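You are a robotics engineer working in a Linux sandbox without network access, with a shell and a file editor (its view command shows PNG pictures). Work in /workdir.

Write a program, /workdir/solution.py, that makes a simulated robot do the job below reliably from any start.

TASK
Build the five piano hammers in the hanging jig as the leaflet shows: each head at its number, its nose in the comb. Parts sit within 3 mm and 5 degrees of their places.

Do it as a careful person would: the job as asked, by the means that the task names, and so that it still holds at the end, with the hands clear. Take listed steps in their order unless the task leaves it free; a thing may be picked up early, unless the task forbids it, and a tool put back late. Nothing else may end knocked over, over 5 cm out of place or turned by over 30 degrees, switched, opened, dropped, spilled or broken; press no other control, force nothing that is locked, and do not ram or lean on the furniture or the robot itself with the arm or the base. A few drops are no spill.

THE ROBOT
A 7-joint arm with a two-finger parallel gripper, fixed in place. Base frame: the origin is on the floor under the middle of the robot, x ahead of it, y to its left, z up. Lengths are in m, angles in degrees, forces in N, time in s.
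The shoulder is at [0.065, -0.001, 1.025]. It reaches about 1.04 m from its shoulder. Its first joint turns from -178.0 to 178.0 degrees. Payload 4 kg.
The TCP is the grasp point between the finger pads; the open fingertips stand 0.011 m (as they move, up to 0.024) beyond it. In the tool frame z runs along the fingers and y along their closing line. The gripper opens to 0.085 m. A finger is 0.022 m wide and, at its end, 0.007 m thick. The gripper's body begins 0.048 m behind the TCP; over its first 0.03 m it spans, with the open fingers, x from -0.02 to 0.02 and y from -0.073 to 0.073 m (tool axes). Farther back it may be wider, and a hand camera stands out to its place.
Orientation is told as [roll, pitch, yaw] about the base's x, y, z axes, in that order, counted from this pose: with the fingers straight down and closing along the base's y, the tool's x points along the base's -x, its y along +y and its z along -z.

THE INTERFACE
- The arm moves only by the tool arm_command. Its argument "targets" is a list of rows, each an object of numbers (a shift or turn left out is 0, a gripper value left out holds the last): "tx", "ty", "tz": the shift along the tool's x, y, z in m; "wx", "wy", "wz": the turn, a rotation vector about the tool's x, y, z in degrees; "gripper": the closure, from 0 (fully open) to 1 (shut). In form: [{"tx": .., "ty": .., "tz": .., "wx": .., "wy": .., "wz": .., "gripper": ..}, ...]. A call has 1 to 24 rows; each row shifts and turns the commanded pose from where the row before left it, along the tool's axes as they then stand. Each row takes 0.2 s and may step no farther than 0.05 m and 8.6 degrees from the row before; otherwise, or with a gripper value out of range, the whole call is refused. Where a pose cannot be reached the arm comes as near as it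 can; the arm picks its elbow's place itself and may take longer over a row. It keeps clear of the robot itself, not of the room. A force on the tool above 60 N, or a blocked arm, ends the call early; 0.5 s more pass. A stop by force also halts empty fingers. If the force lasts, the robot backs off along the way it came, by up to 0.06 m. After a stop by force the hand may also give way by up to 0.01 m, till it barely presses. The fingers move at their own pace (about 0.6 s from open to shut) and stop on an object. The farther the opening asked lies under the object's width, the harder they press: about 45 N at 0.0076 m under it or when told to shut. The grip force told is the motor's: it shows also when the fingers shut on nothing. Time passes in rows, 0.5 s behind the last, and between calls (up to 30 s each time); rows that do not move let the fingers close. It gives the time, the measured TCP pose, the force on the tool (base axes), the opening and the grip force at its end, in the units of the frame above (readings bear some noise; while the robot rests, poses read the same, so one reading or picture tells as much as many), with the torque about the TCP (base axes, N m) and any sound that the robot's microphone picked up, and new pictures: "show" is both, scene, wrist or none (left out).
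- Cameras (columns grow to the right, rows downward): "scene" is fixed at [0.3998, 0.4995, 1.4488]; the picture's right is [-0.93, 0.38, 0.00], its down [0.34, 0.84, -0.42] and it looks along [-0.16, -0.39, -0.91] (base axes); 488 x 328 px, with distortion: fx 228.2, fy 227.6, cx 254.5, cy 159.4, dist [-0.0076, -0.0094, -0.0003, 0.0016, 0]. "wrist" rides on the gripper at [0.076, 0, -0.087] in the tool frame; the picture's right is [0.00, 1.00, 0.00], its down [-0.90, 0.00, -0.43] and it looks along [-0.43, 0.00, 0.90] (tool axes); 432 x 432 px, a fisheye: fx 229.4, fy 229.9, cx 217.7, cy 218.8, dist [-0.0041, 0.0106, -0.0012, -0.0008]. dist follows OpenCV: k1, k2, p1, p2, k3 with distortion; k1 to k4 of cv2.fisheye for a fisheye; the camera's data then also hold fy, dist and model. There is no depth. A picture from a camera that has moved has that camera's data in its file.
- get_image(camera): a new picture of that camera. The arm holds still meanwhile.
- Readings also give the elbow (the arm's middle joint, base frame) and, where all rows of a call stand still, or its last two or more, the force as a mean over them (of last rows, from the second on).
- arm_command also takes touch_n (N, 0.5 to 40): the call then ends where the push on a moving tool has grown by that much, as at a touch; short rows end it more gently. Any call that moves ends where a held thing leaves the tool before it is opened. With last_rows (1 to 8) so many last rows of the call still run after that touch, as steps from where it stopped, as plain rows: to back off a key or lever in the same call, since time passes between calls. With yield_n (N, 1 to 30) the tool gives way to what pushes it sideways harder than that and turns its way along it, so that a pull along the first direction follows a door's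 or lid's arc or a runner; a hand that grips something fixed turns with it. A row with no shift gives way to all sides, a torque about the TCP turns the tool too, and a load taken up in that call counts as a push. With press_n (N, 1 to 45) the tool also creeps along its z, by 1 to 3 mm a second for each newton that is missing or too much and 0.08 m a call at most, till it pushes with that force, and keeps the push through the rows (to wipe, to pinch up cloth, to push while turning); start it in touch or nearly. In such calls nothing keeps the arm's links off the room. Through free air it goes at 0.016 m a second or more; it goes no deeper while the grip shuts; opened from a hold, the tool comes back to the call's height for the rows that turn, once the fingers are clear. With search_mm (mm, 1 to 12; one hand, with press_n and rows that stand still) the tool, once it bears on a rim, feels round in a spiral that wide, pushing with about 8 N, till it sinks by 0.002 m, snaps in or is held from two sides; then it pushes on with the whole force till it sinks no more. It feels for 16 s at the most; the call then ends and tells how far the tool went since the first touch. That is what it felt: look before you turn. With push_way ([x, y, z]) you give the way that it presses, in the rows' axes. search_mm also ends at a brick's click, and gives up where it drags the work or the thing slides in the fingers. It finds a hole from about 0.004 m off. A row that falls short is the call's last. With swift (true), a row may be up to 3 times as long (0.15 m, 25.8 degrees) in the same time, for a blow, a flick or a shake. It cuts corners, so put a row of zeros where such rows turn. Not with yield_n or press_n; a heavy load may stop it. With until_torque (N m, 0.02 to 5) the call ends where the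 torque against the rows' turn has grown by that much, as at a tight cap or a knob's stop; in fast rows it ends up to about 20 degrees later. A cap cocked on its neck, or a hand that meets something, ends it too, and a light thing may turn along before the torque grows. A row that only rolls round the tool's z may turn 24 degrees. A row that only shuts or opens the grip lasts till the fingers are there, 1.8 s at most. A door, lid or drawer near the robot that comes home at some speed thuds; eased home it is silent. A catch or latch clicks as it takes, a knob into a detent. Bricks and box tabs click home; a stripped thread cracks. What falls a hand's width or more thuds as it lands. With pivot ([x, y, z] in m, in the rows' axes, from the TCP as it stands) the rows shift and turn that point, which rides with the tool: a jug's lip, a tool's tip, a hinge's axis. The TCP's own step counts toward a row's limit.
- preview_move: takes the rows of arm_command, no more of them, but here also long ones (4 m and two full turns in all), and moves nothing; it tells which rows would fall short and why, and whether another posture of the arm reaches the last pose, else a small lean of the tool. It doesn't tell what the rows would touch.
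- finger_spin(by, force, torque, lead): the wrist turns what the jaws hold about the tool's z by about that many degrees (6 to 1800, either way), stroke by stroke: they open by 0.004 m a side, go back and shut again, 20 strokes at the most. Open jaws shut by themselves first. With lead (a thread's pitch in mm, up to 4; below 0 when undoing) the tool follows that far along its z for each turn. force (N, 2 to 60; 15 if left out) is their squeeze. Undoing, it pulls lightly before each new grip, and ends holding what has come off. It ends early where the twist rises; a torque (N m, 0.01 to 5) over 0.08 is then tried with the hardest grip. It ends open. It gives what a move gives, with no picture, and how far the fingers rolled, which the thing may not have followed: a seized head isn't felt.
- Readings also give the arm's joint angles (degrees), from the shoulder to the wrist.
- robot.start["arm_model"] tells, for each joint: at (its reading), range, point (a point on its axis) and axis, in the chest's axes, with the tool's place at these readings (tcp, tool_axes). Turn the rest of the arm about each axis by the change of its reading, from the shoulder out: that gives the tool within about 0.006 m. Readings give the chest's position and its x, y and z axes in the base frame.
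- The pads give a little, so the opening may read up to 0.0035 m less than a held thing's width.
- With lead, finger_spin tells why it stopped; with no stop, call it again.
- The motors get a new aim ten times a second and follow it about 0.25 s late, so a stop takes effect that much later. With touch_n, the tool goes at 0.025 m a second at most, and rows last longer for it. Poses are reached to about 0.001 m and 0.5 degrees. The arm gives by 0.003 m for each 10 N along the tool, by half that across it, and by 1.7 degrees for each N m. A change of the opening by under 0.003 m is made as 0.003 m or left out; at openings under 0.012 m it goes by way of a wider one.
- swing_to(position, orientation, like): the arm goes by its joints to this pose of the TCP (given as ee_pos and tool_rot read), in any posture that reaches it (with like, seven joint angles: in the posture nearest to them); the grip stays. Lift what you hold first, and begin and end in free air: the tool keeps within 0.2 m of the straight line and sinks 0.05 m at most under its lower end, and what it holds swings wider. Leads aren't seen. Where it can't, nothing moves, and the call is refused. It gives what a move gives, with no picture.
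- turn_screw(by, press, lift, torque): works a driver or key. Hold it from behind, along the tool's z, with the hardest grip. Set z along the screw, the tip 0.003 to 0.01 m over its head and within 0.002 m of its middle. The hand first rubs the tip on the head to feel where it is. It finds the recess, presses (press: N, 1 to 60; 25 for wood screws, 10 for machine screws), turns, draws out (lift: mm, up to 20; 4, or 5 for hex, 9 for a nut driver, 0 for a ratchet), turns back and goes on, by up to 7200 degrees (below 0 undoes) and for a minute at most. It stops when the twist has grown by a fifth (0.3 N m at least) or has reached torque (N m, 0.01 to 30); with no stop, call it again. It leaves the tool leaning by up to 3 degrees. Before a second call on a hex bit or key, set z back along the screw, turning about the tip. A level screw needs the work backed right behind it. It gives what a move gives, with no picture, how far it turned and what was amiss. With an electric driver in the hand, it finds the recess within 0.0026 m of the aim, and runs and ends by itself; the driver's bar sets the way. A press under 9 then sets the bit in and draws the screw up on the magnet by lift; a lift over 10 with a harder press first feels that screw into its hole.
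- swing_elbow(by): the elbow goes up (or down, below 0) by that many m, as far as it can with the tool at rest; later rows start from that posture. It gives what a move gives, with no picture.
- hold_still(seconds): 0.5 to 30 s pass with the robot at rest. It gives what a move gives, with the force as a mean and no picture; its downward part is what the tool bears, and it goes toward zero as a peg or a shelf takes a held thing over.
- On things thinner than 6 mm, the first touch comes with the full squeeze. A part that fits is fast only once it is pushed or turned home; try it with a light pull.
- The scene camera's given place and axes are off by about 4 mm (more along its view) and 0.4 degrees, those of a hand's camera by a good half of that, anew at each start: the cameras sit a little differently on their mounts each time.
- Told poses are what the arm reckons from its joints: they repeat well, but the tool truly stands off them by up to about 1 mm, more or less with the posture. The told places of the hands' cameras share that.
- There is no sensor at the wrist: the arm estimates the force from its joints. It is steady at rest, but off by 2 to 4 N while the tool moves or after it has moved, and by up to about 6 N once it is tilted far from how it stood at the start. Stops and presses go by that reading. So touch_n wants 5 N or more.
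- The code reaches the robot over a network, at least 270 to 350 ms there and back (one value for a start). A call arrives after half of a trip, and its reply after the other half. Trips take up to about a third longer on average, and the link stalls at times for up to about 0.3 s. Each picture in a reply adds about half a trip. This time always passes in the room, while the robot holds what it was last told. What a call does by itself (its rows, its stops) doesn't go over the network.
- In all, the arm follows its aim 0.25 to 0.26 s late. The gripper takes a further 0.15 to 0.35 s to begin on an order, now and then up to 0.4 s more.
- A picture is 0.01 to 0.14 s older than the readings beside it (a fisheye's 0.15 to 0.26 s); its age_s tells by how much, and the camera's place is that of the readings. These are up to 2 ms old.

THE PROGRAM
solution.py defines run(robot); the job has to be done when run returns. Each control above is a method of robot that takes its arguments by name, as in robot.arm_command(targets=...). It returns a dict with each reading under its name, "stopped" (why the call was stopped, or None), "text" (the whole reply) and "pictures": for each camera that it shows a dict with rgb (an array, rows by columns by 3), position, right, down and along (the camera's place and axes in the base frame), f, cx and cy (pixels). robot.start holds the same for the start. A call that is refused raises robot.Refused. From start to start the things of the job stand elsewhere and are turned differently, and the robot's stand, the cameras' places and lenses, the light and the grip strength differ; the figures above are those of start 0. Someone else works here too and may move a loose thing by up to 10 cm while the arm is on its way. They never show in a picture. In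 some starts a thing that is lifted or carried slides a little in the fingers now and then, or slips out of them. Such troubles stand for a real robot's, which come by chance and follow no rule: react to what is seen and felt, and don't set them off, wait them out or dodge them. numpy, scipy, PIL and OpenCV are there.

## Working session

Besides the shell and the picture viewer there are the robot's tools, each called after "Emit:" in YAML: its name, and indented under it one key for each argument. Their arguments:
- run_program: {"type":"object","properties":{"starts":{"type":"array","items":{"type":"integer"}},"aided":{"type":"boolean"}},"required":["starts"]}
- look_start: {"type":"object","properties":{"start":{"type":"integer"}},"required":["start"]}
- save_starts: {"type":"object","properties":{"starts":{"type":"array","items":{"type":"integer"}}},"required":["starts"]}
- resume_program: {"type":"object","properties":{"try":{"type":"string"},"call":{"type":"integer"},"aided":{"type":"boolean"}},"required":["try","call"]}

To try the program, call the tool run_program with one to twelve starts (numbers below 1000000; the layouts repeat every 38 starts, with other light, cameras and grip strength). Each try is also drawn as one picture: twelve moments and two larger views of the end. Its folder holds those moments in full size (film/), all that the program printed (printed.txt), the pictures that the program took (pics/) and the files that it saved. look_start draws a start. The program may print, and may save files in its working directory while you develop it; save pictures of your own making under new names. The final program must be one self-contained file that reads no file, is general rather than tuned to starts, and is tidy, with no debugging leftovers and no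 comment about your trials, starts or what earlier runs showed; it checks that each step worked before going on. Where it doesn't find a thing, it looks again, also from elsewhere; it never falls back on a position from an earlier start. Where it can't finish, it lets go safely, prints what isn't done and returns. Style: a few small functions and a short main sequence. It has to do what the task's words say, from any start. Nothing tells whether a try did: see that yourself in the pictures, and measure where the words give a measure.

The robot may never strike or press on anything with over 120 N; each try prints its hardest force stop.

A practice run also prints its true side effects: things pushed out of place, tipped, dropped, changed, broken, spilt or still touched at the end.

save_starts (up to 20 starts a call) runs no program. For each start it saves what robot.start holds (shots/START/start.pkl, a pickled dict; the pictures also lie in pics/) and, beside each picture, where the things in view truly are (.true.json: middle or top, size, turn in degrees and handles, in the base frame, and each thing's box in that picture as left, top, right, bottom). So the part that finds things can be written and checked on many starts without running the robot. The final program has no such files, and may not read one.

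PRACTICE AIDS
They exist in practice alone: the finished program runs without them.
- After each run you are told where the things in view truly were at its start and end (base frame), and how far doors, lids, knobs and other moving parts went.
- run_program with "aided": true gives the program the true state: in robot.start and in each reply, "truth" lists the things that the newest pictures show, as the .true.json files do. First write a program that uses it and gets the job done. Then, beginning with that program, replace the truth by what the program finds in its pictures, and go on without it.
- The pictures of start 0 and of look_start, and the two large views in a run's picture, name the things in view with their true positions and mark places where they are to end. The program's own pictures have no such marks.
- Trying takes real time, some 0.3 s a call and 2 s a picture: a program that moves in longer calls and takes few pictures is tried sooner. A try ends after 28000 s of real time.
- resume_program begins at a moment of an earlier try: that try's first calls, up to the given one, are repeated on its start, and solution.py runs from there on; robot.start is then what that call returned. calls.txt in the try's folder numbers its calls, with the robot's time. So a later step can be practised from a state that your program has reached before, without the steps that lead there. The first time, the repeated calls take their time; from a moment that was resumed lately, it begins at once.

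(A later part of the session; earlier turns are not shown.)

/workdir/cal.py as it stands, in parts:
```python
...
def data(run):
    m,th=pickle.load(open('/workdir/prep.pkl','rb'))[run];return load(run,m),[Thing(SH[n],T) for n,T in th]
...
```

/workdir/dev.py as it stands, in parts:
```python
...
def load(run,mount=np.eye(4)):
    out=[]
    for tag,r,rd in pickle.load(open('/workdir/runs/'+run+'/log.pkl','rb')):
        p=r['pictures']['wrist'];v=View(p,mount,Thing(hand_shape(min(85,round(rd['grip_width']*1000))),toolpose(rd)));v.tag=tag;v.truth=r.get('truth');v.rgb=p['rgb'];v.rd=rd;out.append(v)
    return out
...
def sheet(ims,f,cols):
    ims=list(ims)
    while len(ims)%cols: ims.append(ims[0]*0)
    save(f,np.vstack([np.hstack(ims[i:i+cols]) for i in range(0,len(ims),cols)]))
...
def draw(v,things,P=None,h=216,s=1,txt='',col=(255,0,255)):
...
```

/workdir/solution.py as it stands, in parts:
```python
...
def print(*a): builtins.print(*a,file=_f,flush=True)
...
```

View /workdir/start0/pics/000_scene.png

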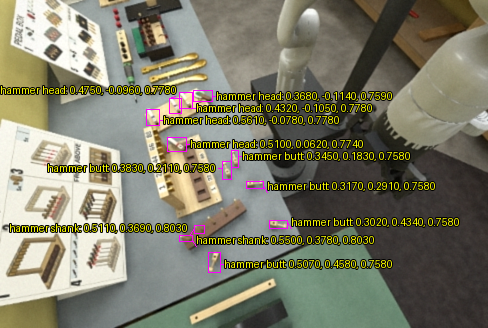

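```bash
cd /workdir && export OMP_NUM_THREADS=1 OPENBLAS_NUM_THREADS=1 && cat > /tmp/a.py <<'E'
import sys;sys.path.insert(0,'/workdir')
from cal import *
V,Th=data('010_start11')
sheet([draw(v,[]) for v in V[:6]],'a.png',3)
E
python /tmp/a.py; sed -n '/^def run/,$p' runs/008_start0/solution.py; cat runs/008_start0/printed.txt | head -80
```

```text
def run(robot):
    a=Arm(robot)
    J=np.array([.4804,.1695,.74])
    def tr(name):
        for t in a.look(name)['truth']:
            if t['name']==name and np.linalg.norm(np.array(t['centre'][:2])-a.p[:2])<.04: print('   truth',t['centre'],t['yaw'],t['tilt'],t['foot_top_z'])
    a.go([.33,.3,1.0],down(-18,-10),grip=.6)
    B=np.array([.317,.291,.74])+.013*u(-18)
    a.settle(B+.1*Z-.002*u(-18)); a.look('pre'); a.settle(B+.0424*Z-.002*u(-18)); a.look('at'); a.grip(0); a.look('held')
    a.go(B+.15*Z); a.look('held')
    P=J+[0,.084,0]
    a.go(P+[-.04,0,.15],down(0,-10)); a.settle(P+[-.002,0,.078]); a.look('over')
    a.settle(P+[-.002,0,.073])
    for i in range(12):
        a.go(a.p-.002*Z)
        if a.r['wrist_force'][2]>8: break
    tr('hammer butt')
    for d in ((0,0,.004),(.002,0,0),(.002,0,0),(-.006,0,0),(-.002,0,0),(.004,.002,0),(0,.002,0),(0,-.006,0),(0,-.002,0),(0,.004,0)): a.go(a.p+d)
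    a.grip(.025); tr('hammer butt')
    a.go(P+[-.01,0,.1]); a.look('placed'); a.go(P+[-.04,0,.22])
    S=np.array([.394,.343,.861])
    a.go(S+.07*Z,down(13)); a.look('pre'); a.settle(S+.0064*Z); a.look('at'); a.grip(0); a.look('held')
    a.go(a.p+.04*Z,step=.01); a.go(a.p+.1*Z); a.look('held')
    a.go(P+.25*Z,down(0)); a.settle(P+(.06+.1214)*Z); a.look('over')
    a.settle(P+(.056+.1214)*Z)
    for i in range(16):
        a.go(a.p-.002*Z)
        if a.r['wrist_force'][2]>20: break
    tr('hammer shank')
    a.go(a.p+.008*Z)
    a.grip(.025); tr('hammer shank')
    a.go(P+[0,0,.25]); a.look('placed')
    a.go([.47,-.09,1.0],down(-78),grip=.68)
    H=np.array([.475,-.096,.780])-.0215*u(-78)
    a.settle(H+.08*Z); a.look('pre'); a.settle(H+.019*Z,down(-78,3)); a.look('at'); a.grip(0); a.look('held')
    a.go(a.p+.03*Z,step=.01); a.go(a.p+.2*Z); a.look('held')
    a.go(P+.25*Z,down(0)); a.settle(P+(.18+.019)*Z); a.look('over')
    a.settle(P+(.168+.019)*Z); a.look('over')
    for i in range(16):
        a.go(a.p-.002*Z)
        if a.r['wrist_force'][2]>20: break
    tr('hammer head')
    a.go(a.p+.008*Z)
    a.grip(.025); tr('hammer head')
    a.go(P+[0,0,.25]); tr('hammer head')
    p,R=a.view(P+[.02,0,.13],.17,-60,55); a.go(p+.05*Z,R); a.go(p); a.look('done')
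    a.save()
go [0.33 0.3  1.  ] err [ 0.2 -0.8 -0.2] [ 0.06 -0.13  0.12] F [0.0, 2.1, 0.6] w 0.0338 None t 2.0
go [0.3275 0.2876 0.84  ] err [-0.1 -0.3 -0.7] [-0.06 -0.19  0.1 ] F [0.7, 0.7, 1.5] w 0.0338 None t 3.7
   settled [-0.1 -0.2 -0.3] [0.3, 0.5, 1.6]
go [0.3275 0.2876 0.7824] err [ 0.3 -0.2 -0.6] [-0.06 -0.19  0.1 ] F [0.6, 1.7, 2.3] w 0.0338 None t 6.6
   settled [-0.1 -0.3  0. ] [0.7, 1.9, 2.3]
grip 0 0.0122 44.9 [0.8, 1.9, 2.3] [0.3274, 0.2873, 0.7823] t 9.8
go [0.3294 0.287  0.89  ] err [ 0.1  0.  -0.1] [ 0.06 -0.13  0.12] F [-1.4, 2.2, -0.5] w 0.0122 None t 11.9
go [0.4404 0.2535 0.89  ] err [ 0.3 -0.4  0.3] [ 0.3  -0.   -0.15] F [-0.2, 1.8, 1.6] w 0.0122 None t 13.8
go [0.4784 0.2535 0.818 ] err [ 0.6  0.1 -0.8] [ 0.1  -0.1  -0.08] F [-0.7, 0.9, 1.6] w 0.0122 None t 15.1
   settled [ 0.2  0.2 -0.4] [-0.9, 1.0, 1.7]
go [0.4784 0.2535 0.813 ] err [ 0.1 -0.4 -0.2] [ 0.1  -0.2   0.02] F [0.0, 0.5, 0.8] w 0.0122 None t 17.9
   settled [ 0.2  0.  -0.1] [-0.1, 0.6, 0.8]
go [0.4784 0.2535 0.811 ] err [-0.1  0.1 -0.2] [ 0.1  -0.2   0.02] F [-0.3, 0.8, 0.4] w 0.0122 None t 20.1
go [0.4784 0.2535 0.809 ] err [-0.2  0.3 -0.1] [ 0.1  -0.2   0.02] F [-0.6, 1.1, 0.2] w 0.0122 None t 21.1
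go [0.4784 0.2535 0.807 ] err [ 0.   0.3 -0.1] [ 0.1  -0.2   0.02] F [-0.5, 1.4, 0.5] w 0.0122 None t 22.2
go [0.4784 0.2535 0.805 ] err [-0.1  0.1 -0.2] [ 0.1  -0.2   0.02] F [-0.5, 2.4, 1.0] w 0.0122 None t 23.2
go [0.4784 0.2535 0.803 ] err [ 0.3  0.2 -0.1] [ 0.2  -0.    0.03] F [-1.6, 2.9, 1.7] w 0.0122 None t 24.2
go [0.4784 0.2535 0.801 ] err [-0.2  0.3 -0.5] [ 0.1  -0.1   0.02] F [-0.9, 2.6, 2.0] w 0.0122 None t 25.3
go [0.4784 0.2535 0.799 ] err [ 0.   0.1 -0.3] [0.1  0.   0.02] F [-2.3, 2.6, 2.4] w 0.0122 None t 26.3
go [0.4784 0.2535 0.797 ] err [-0.1  0.1  1.5] [ 0.2  -0.1   0.03] F [-1.9, 1.9, 4.8] w 0.0122 None t 27.3
go [0.4784 0.2535 0.795 ] err [0.  0.1 3.5] [ 0.2  -0.1   0.03] F [-4.3, 1.6, 9.3] w 0.0122 None t 28.4
   truth [0.467, 0.254, 0.774] -90.0 0 [0.756, 0.792]
go [0.4784 0.2535 0.799 ] err [ 0.   0.1 -0.4] [ 0.2  -0.    0.03] F [-2.3, 2.9, 1.9] w 0.0122 None t 29.9
go [0.4804 0.2535 0.799 ] err [-1.9  0.2 -0.4] [0.1  0.2  0.02] F [-4.2, 2.6, 2.6] w 0.0122 None t 31.0
go [0.4824 0.2535 0.799 ] err [-3.7  0.1 -0.4] [0.1  0.4  0.02] F [-7.0, 3.5, 3.2] w 0.0122 None t 32.0
go [0.4764 0.2535 0.799 ] err [ 1.4  0.1 -0.4] [ 0.2  -0.3   0.04] F [0.6, 3.0, 1.1] w 0.0122 None t 33.2
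go [0.4744 0.2535 0.799 ] err [ 3.   0.  -0.4] [ 0.29 -0.5  -0.05] F [3.7, 3.2, 0.0] w 0.0122 None t 34.2
go [0.4784 0.2555 0.799 ] err [-0.5 -1.1 -0.6] [-0.  -0.1 -0.1] F [-0.5, -0.2, 1.0] w 0.0122 None t 35.4
go [0.4784 0.2575 0.799 ] err [-0.3 -2.9 -0.6] [-0.3   0.   -0.05] F [-1.8, -3.2, 2.2] w 0.0122 None t 36.4
go [0.4784 0.2515 0.799 ] err [ 0.   2.  -0.5] [ 0.3  -0.1   0.15] F [-1.9, 3.0, 0.3] w 0.0122 None t 37.5
go [0.4784 0.2495 0.799 ] err [ 0.   3.8 -0.5] [ 0.49 -0.1   0.19] F [-1.2, 5.4, -0.7] w 0.0122 None t 38.5
go [0.4784 0.2535 0.799 ] err [ 0.1  0.1 -0.4] [ 0.2  -0.    0.03] F [-2.1, 2.5, 0.3] w 0.0122 None t 39.5
grip 0.025 0.0255 0.0 [-0.2, 1.4, -0.1] [0.4789, 0.2533, 0.7986] t 41.0
   truth [0.467, 0.254, 0.774] -90.0 0 [0.756, 0.792]
go [0.4704 0.2535 0.84  ] err [ 0.8 -0.2 -0.3] [ 0.2  -0.1   0.03] F [0.5, 0.7, 0.4] w 0.0255 None t 42.5
go [0.4404 0.2535 0.96  ] err [-0.1 -0.3 -0.7] [ 0.3  -0.1   0.05] F [1.0, 0.5, -0.8] w 0.0255 None t 44.5
go [0.394 0.343 0.931] err [ 0.2 -0.4 -0.7] [-0.31  0.03 -0.2 ] F [1.8, -0.6, 0.2] w 0.0255 None t 46.0
go [0.394  0.343  0.8674] err [ 0.2  0.4 -1. ] [-0.12  0.07  0.  ] F [0.2, 1.3, 1.2] w 0.0255 None t 47.7
   settled [ 0.5 -0.3 -0.5] [0.8, 0.7, 1.1]
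grip 0 0.0057 42.2 [0.8, 0.7, 1.1] [0.3944, 0.3427, 0.8668] t 50.8
go [0.394  0.343  0.9074] err [0.1 0.2 0.2] [ 0.22 -0.05  0.1 ] F [0.6, 0.6, -0.8] w 0.0057 None t 53.1
go [0.394  0.343  1.0074] err [0.  0.1 0.2] [0.1  0.02 0.1 ] F [0.0, 0.3, -1.9] w 0.0057 None t 54.6
go [0.4804 0.2535 0.99  ] err [ 1.2 -0.2 -1.1] [ 0.1  0.2 -0.1] F [1.3, -0.2, -0.3] w 0.0057 None t 56.5
go [0.4804 0.2535 0.9214] err [ 0.6  0.7 -0.1] [ 0.2 -0.  -0.1] F [0.6, 1.2, -1.2] w 0.0057 None t 57.7
   settled [ 0.4  0.6 -0.1] [0.6, 1.0, -1.7]
go [0.4804 0.2535 0.9174] err [ 0.5  0.4 -1. ] [ 0.1  0.1 -0.1] F [0.2, 1.3, -1.1] w 0.0057 None t 60.5
   settled [ 0.5  0.4 -0.8] [0.3, 1.3, -1.2]
go [0.4804 0.2535 0.9154] err [ 0.3  0.1 -1. ] [ 0.1  0.1 -0.1] F [0.2, 1.8, -0.1] w 0.0057 None t 62.8
go [0.4804 0.2535 0.9134] err [ 0.6  0.1 -1. ] [ 0.1  0.1 -0.1] F [0.7, 0.9, 0.0] w 0.0057 None t 63.9
go [0.4804 0.2535 0.9114] err [ 0.5  0.3 -0.9] [ 0.1  0.1 -0.1] F [0.7, 1.3, -0.3] w 0.0057 None t 64.9
go [0.4804 0.2535 0.9094] err [ 0.4  0.3 -1. ] [ 0.1  0.1 -0.1] F [0.6, 1.4, -0.4] w 0.0057 None t 65.9
go [0.4804 0.2535 0.9074] err [ 0.4  0.3 -0.8] [ 0.1  0.1 -0.1] F [-0.1, 1.2, -0.2] w 0.0057 None t 67.0
go [0.4804 0.2535 0.9054] err [ 0.3  0.1 -0.8] [ 0.1  0.1 -0.1] F [-0.2, 1.2, 0.2] w 0.0057 None t 68.0
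go [0.4804 0.2535 0.9034] err [ 0.7  0.4 -1.1] [ 0.1  0.1 -0.1] F [-0.5, 1.0, 0.4] w 0.0057 None t 69.0
go [0.4804 0.2535 0.9014] err [ 0.7  0.5 -1.1] [ 0.1  0.1 -0.1] F [-1.0, 1.2, -0.1] w 0.0057 None t 70.1
go [0.4804 0.2535 0.8994] err [ 0.7  0.4 -0.7] [ 0.1  0.1 -0.1] F [-0.8, 0.8, 1.0] w 0.0057 None t 71.1
go [0.4804 0.2535 0.8974] err [0.8 0.5 1.2] [ 0.1  0.1 -0.1] F [-1.3, 0.6, 3.8] w 0.0057 None t 72.2
go [0.4804 0.2535 0.8954] err [1.  0.8 3.1] [ 0.1  0.1 -0.1] F [-1.8, 0.3, 7.3] w 0.0057 None t 73.2
go [0.4804 0.2535 0.8934] err [1.3 0.7 5.2] [ 0.2 -0.  -0.1] F [-1.9, 0.6, 10.4] w 0.0057 None t 74.2
go [0.4804 0.2535 0.8914] err [1.6 0.9 6.7] [ 0.3 -0.2 -0.1] F [-1.3, 0.3, 11.6] w 0.0057 None t 75.3
go [0.4804 0.2535 0.8894] err [2.4 0.6 6.4] [ 0.2 -0.3 -0.1] F [-0.5, -0.2, 9.8] w 0.0057 None t 76.3
go [0.4804 0.2535 0.8874] err [2.5 0.7 8.1] [ 0.2 -0.3 -0.1] F [-1.5, -0.4, 13.1] w 0.0057 None t 77.3
go [0.4804 0.2535 0.8854] err [ 2.7  0.8 10. ] [ 0.2 -0.2 -0.1] F [-2.1, -0.8, 16.6] w 0.0057 None t 78.4
   truth [0.482, 0.255, 0.835] -91.0 2 [0.778, 0.893]
go [0.4804 0.2535 0.8934] err [1.5 0.1 2.1] [ 0.3 -0.3 -0.1] F [0.8, 0.3, 4.2] w 0.0057 None t 80.0
grip 0.025 0.0247 0.0 [0.1, 0.0, -0.4] [0.4817, 0.2534, 0.8956] t 81.8
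   truth [0.48, 0.253, 0.836] -91.0 1 [0.778, 0.893]
go [0.4804 0.2535 0.99  ] err [ 1.1  0.  -0.1] [ 0.2  0.1 -0.1] F [1.4, 1.1, 0.4] w 0.0247 None t 83.9
go [ 0.47 -0.09  1.  ] err [ 0.1 -0.2 -0.6] [-0.12  0.08 -0.3 ] F [1.4, 0.5, -1.2] w 0.0281 None t 87.5
go [ 0.4705 -0.075   0.86  ] err [ 0.4  0.2 -1.1] [-0.24  0.15 -0.1 ] F [0.3, 0.5, -0.1] w 0.0281 None t 89.1
   settled [ 0.1  0.2 -0.9] [0.3, 0.6, -0.1]
go [ 0.4705 -0.075   0.799 ] err [ 0.4  0.2 -1.5] [ 0.08  0.12 -0.09] F [2.1, 1.0, 1.3] w 0.0281 None t 92.1
   settled [ 0.4 -0.  -1. ] [2.0, 0.9, 1.0]
grip 0 0.0106 44.8 [2.1, 0.9, 0.9] [0.4709, -0.0749, 0.7979] t 95.5
go [ 0.4705 -0.075   0.829 ] err [ 0.4  0.1 -1.1] [ 0.1   0.02 -0.1 ] F [2.1, 1.8, 0.0] w 0.0106 None t 97.6
go [ 0.4705 -0.075   1.029 ] err [ 0.9 -0.5 -0.3] [ 0.12 -0.08 -0.11] F [-0.3, 1.0, 2.6] w 0.0106 None t 99.5
go [0.4804 0.2535 0.99  ] err [ 0.6  0.1 -1. ] [ 0.  -0.2  0.1] F [-0.9, 1.2, -0.3] w 0.0106 None t 103.0
go [0.4804 0.2535 0.939 ] err [ 0.8  0.  -1.7] [ 0.  -0.1  0. ] F [-0.2, 1.8, 0.0] w 0.0106 None t 104.5
   settled [ 0.6  0.2 -0.7] [-0.6, 1.5, 0.2]
go [0.4804 0.2535 0.927 ] err [ 0.4  0.1 -0.9] [ 0.  -0.2  0. ] F [-0.7, 0.5, 0.8] w 0.0106 None t 107.3
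```

View /workdir/v/a.png

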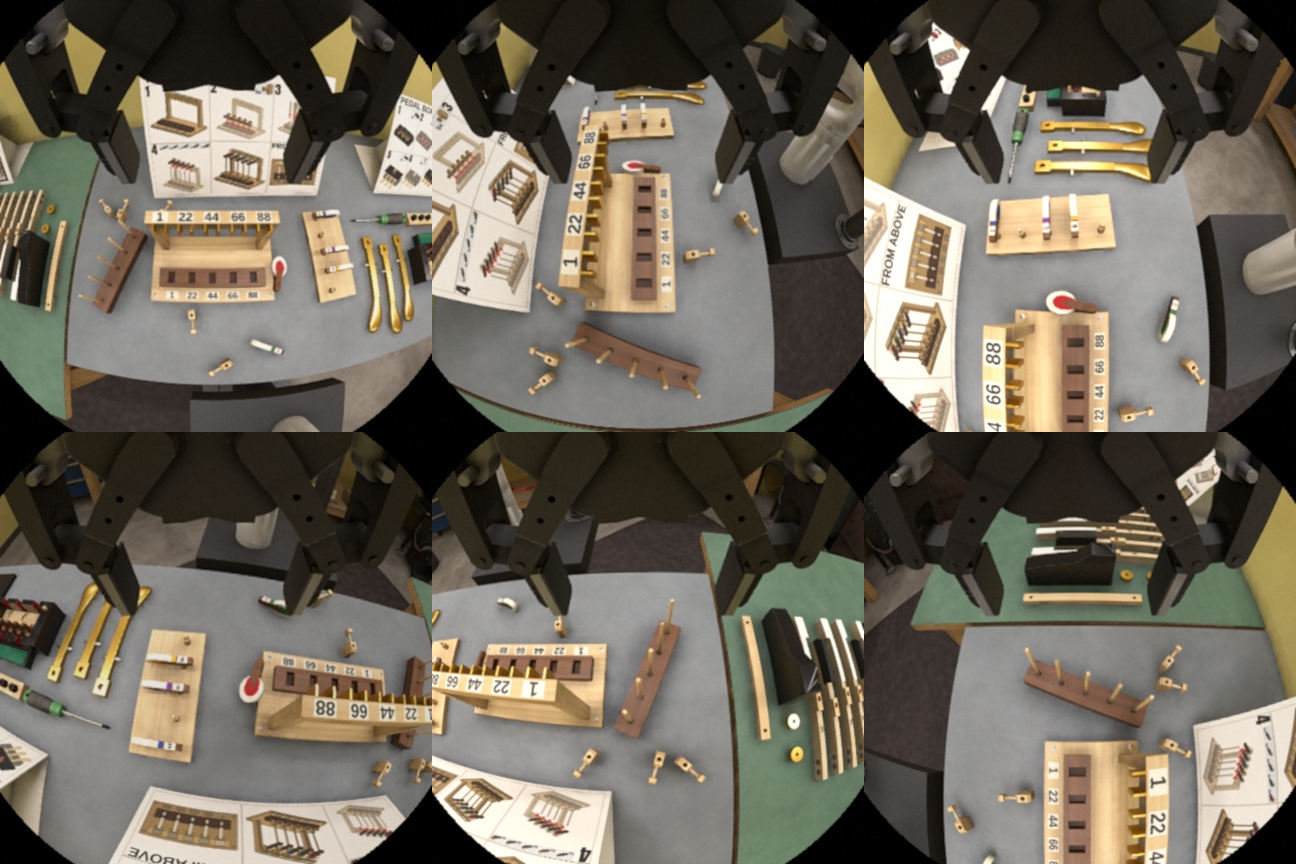

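View /workdir/runs/008_start0/film.png

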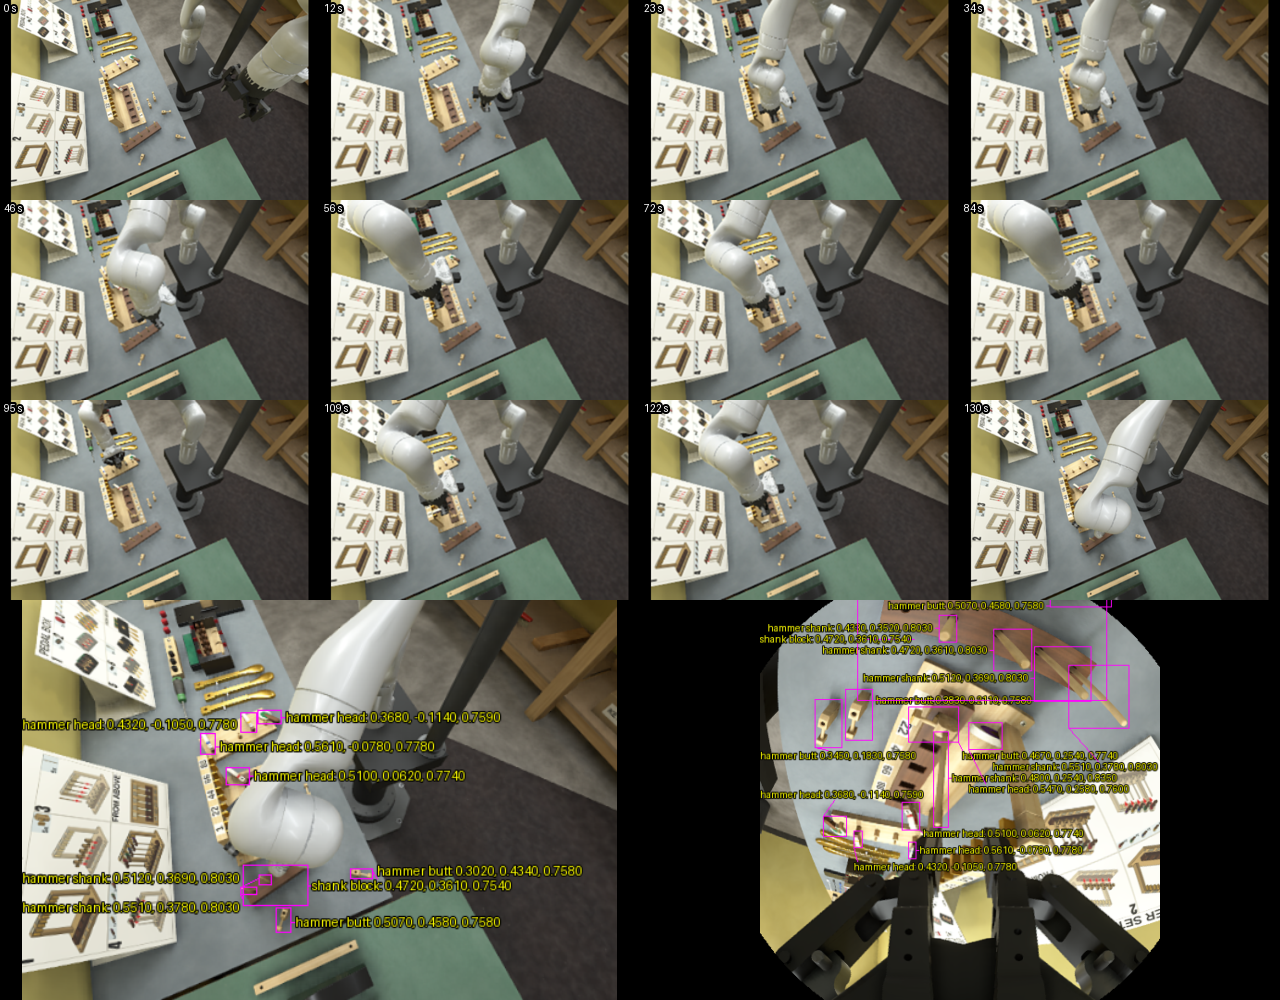

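```bash
cd /workdir && df -h . | tail -1; ls runs/010_start11/pics | head -5; cat runs/010_start11/pics/003_wrist.json 2>/dev/null | head -40; du -sh runs; python - <<'E'
import pickle
d=pickle.load(open('/workdir/shots/0/start.pkl','rb'))
print({k:(v if k not in('pictures','text') else '...') for k,v in d.items()})
L=pickle.load(open('/workdir/runs/010_start11/log.pkl','rb'))
print({k:v for k,v in L[1][2].items() if k not in('pictures','truth')})
print({k:v for k,v in L[1][1]['pictures']['wrist'].items() if k!='rgb'})
E
tail -25 runs/008_start0/printed.txt
```

```text
/dev/vda        252G  1.8G   80G   3% /
000_scene.json
000_scene.png
000_wrist.json
000_wrist.png
004_wrist.json
328M	runs
{'stopped': None, 'text': '...', 't': 0.0, 'ee_pos': [0.1574, 0.4323, 1.0736], 'tool_rot': [0.0, 0.0, 0.0], 'wrist_force': [0.0, 0.0, 0.0], 'ft_torque': [0.0, 0.0, 0.0], 'grip_width': 0.0851, 'grip_force': 0.0, 'joint angles': [78.7, 18.1, 2.3, 79.5, -0.7, 82.4, 103.5], 'elbow': [0.0908, 0.1272, 1.4249], 'chest position': [0.0001, -0.0, 1.0246], 'chest axes': [[1.0, 0.0004, 0.0], [-0.0004, 1.0, 0.0], [0.0, 0.0, 1.0]], 'pictures': '...', 'arm_model': {'at': [78.72, 18.1, 2.28, 79.45, -0.71, 82.42, 103.48], 'range': [[-175.0, 175.0], [-126.0, 126.0], [-175.0, 175.0], [2.0, 145.0], [-175.0, 175.0], [-117.0, 117.0], [-175.0, 175.0]], 'point': [[0.06, 0.0, -0.1284], [0.0653, -0.0011, 0.0], [0.0843, 0.0618, 0.2], [0.0909, 0.1274, 0.3999], [0.133, 0.3298, 0.3724], [0.1575, 0.4319, 0.3585], [0.1573, 0.4321, 0.1911]], 'axis': [[0.0, 0.0, 1.0], [-0.9807, 0.1956, 0.0], [-0.0608, -0.3047, -0.9505], [-0.9725, 0.2324, -0.0123], [-0.232, -0.9638, 0.1312], [-0.9722, 0.234, -0.0001], [-0.0002, -0.0008, 1.0]], 'slides': [False, False, False, False, False, False, False], 'tcp': [0.1574, 0.4322, 0.049],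 'tool_axes': [[-1.0, 0.0009, -0.0002], [0.0009, 1.0, 0.0008], [0.0002, 0.0008, -1.0]]}}
{'stopped': None, 'text': "t: 14.6\nee_pos: [0.4285, 0.2278, 1.0304]\ntool_rot: [-0.2, 0.0, -89.8]\nwrist_force: [-1.4, 0.8, -0.2]\nmean force: [-1.53, 0.87, -0.28]\nft_torque: [-0.08, -0.27, -0.17]\ngrip_width: 0.0851\ngrip_force: 0.2\njoint angles: [29.6, 18.2, -2.6, 87.4, 0.7, 74.5, 58.0]\nelbow: [0.1768, 0.0601, 1.4251]\njoints allow a turn about the tool's z of: [290.0, -170.0]\nchest position: [0.0001, -0.0002, 1.0248]\nchest axes: [[1.0, 0.0, 0.0], [0.0, 1.0, 0.0], [0.0, 0.0, 1.0]]", 't': 14.6, 'ee_pos': [0.4285, 0.2278, 1.0304], 'tool_rot': [-0.2, 0.0, -89.8], 'wrist_force': [-1.4, 0.8, -0.2], 'mean force': [-1.53, 0.87, -0.28], 'ft_torque': [-0.08, -0.27, -0.17], 'grip_width': 0.0851, 'grip_force': 0.2, 'joint angles': [29.6, 18.2, -2.6, 87.4, 0.7, 74.5, 58.0], 'elbow': [0.1768, 0.0601, 1.4251], "joints allow a turn about the tool's z of": [290.0, -170.0], 'chest position': [0.0001, -0.0002, 1.0248], 'chest axes': [[1.0, 0.0, 0.0], [0.0, 1.0, 0.0], [0.0, 0.0, 1.0]]}
{'position': array([0.4278, 0.303 , 1.1174]), 'right': array([ 1.    ,  0.0045, -0.0026]), 'down': array([ 0.0052, -0.9031,  0.4296]), 'along': array([-4.000e-04, -4.296e-01, -9.031e-01]), 'f': 229.4, 'cx': 217.7, 'cy': 218.8, 'fy': 229.9, 'dist': array([-0.0041,  0.0106, -0.0012, -0.0008]), 'model': 'fisheye', 'age_s': 0.223}
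   settled [ 0.4 -0.  -1. ] [2.0, 0.9, 1.0]
grip 0 0.0106 44.8 [2.1, 0.9, 0.9] [0.4709, -0.0749, 0.7979] t 95.5
go [ 0.4705 -0.075   0.829 ] err [ 0.4  0.1 -1.1] [ 0.1   0.02 -0.1 ] F [2.1, 1.8, 0.0] w 0.0106 None t 97.6
go [ 0.4705 -0.075   1.029 ] err [ 0.9 -0.5 -0.3] [ 0.12 -0.08 -0.11] F [-0.3, 1.0, 2.6] w 0.0106 None t 99.5
go [0.4804 0.2535 0.99  ] err [ 0.6  0.1 -1. ] [ 0.  -0.2  0.1] F [-0.9, 1.2, -0.3] w 0.0106 None t 103.0
go [0.4804 0.2535 0.939 ] err [ 0.8  0.  -1.7] [ 0.  -0.1  0. ] F [-0.2, 1.8, 0.0] w 0.0106 None t 104.5
   settled [ 0.6  0.2 -0.7] [-0.6, 1.5, 0.2]
go [0.4804 0.2535 0.927 ] err [ 0.4  0.1 -0.9] [ 0.  -0.2  0. ] F [-0.7, 0.5, 0.8] w 0.0106 None t 107.3
   settled [ 0.4  0.3 -0.6] [-0.6, 0.5, 0.9]
go [0.4804 0.2535 0.925 ] err [ 0.6  0.3 -0.9] [ 0.  -0.2  0.1] F [-0.9, -0.3, 0.8] w 0.0106 None t 110.1
go [0.4804 0.2535 0.923 ] err [ 0.7  0.1 -0.7] [ 0.  -0.2  0.1] F [-0.1, -0.1, 0.9] w 0.0106 None t 111.1
go [0.4804 0.2535 0.921 ] err [ 0.8  0.2 -1. ] [-0.1 -0.2  0.1] F [0.6, -0.2, 1.5] w 0.0106 None t 112.1
go [0.4804 0.2535 0.919 ] err [ 0.5  0.2 -0.6] [-0.1 -0.2  0.1] F [0.5, 0.0, 2.3] w 0.0106 None t 113.2
go [0.4804 0.2535 0.917 ] err [0.6 0.3 1. ] [ 0.  -0.3  0.1] F [0.4, 0.0, 4.6] w 0.0106 None t 114.2
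go [0.4804 0.2535 0.915 ] err [0.7 0.4 2.7] [ 0.  -0.3  0. ] F [-0.5, -0.5, 7.1] w 0.0106 None t 115.2
go [0.4804 0.2535 0.913 ] err [0.7 0.6 4.5] [ 0.2 -0.2  0. ] F [-0.7, 0.5, 10.3] w 0.0106 None t 116.2
go [0.4804 0.2535 0.911 ] err [0.7 0.5 6.3] [ 0.3 -0.2  0. ] F [-1.4, -0.4, 13.8] w 0.0106 None t 117.2
go [0.4804 0.2535 0.909 ] err [0.7 0.6 8.2] [ 0.3 -0.3  0. ] F [-2.5, -0.9, 17.4] w 0.0106 None t 118.3
go [0.4804 0.2535 0.907 ] err [ 0.6  0.9 10.2] [ 0.4 -0.3 -0.1] F [-3.3, -1.5, 20.8] w 0.0106 None t 119.3
   truth [0.504, 0.255, 0.899] -90.0 1 [0.89, 0.907]
go [0.4804 0.2535 0.915 ] err [0.9 0.3 2.7] [0.2 0.  0. ] F [-0.2, 0.0, 7.4] w 0.0106 None t 120.8
grip 0.025 0.0251 0.0 [0.8, 1.1, 1.4] [0.481, 0.2536, 0.9171] t 122.5
go [0.4804 0.2535 0.99  ] err [ 0.6 -0.5 -0.2] [0.2 0.  0. ] F [0.8, 0.8, 0.4] w 0.0251 None t 124.6
go [0.4853 0.2797 0.9793] err [ 0.6  0.2 -0.3] [ 0.13 -0.03  0.05] F [-0.7, 1.2, 0.8] w 0.0251 None t 127.7
go [0.4853 0.2797 0.9293] err [ 0.8 -0.4 -0.2] [0.  0.  0.1] F [-2.6, 1.5, 2.3] w 0.0251 None t 129.0
```

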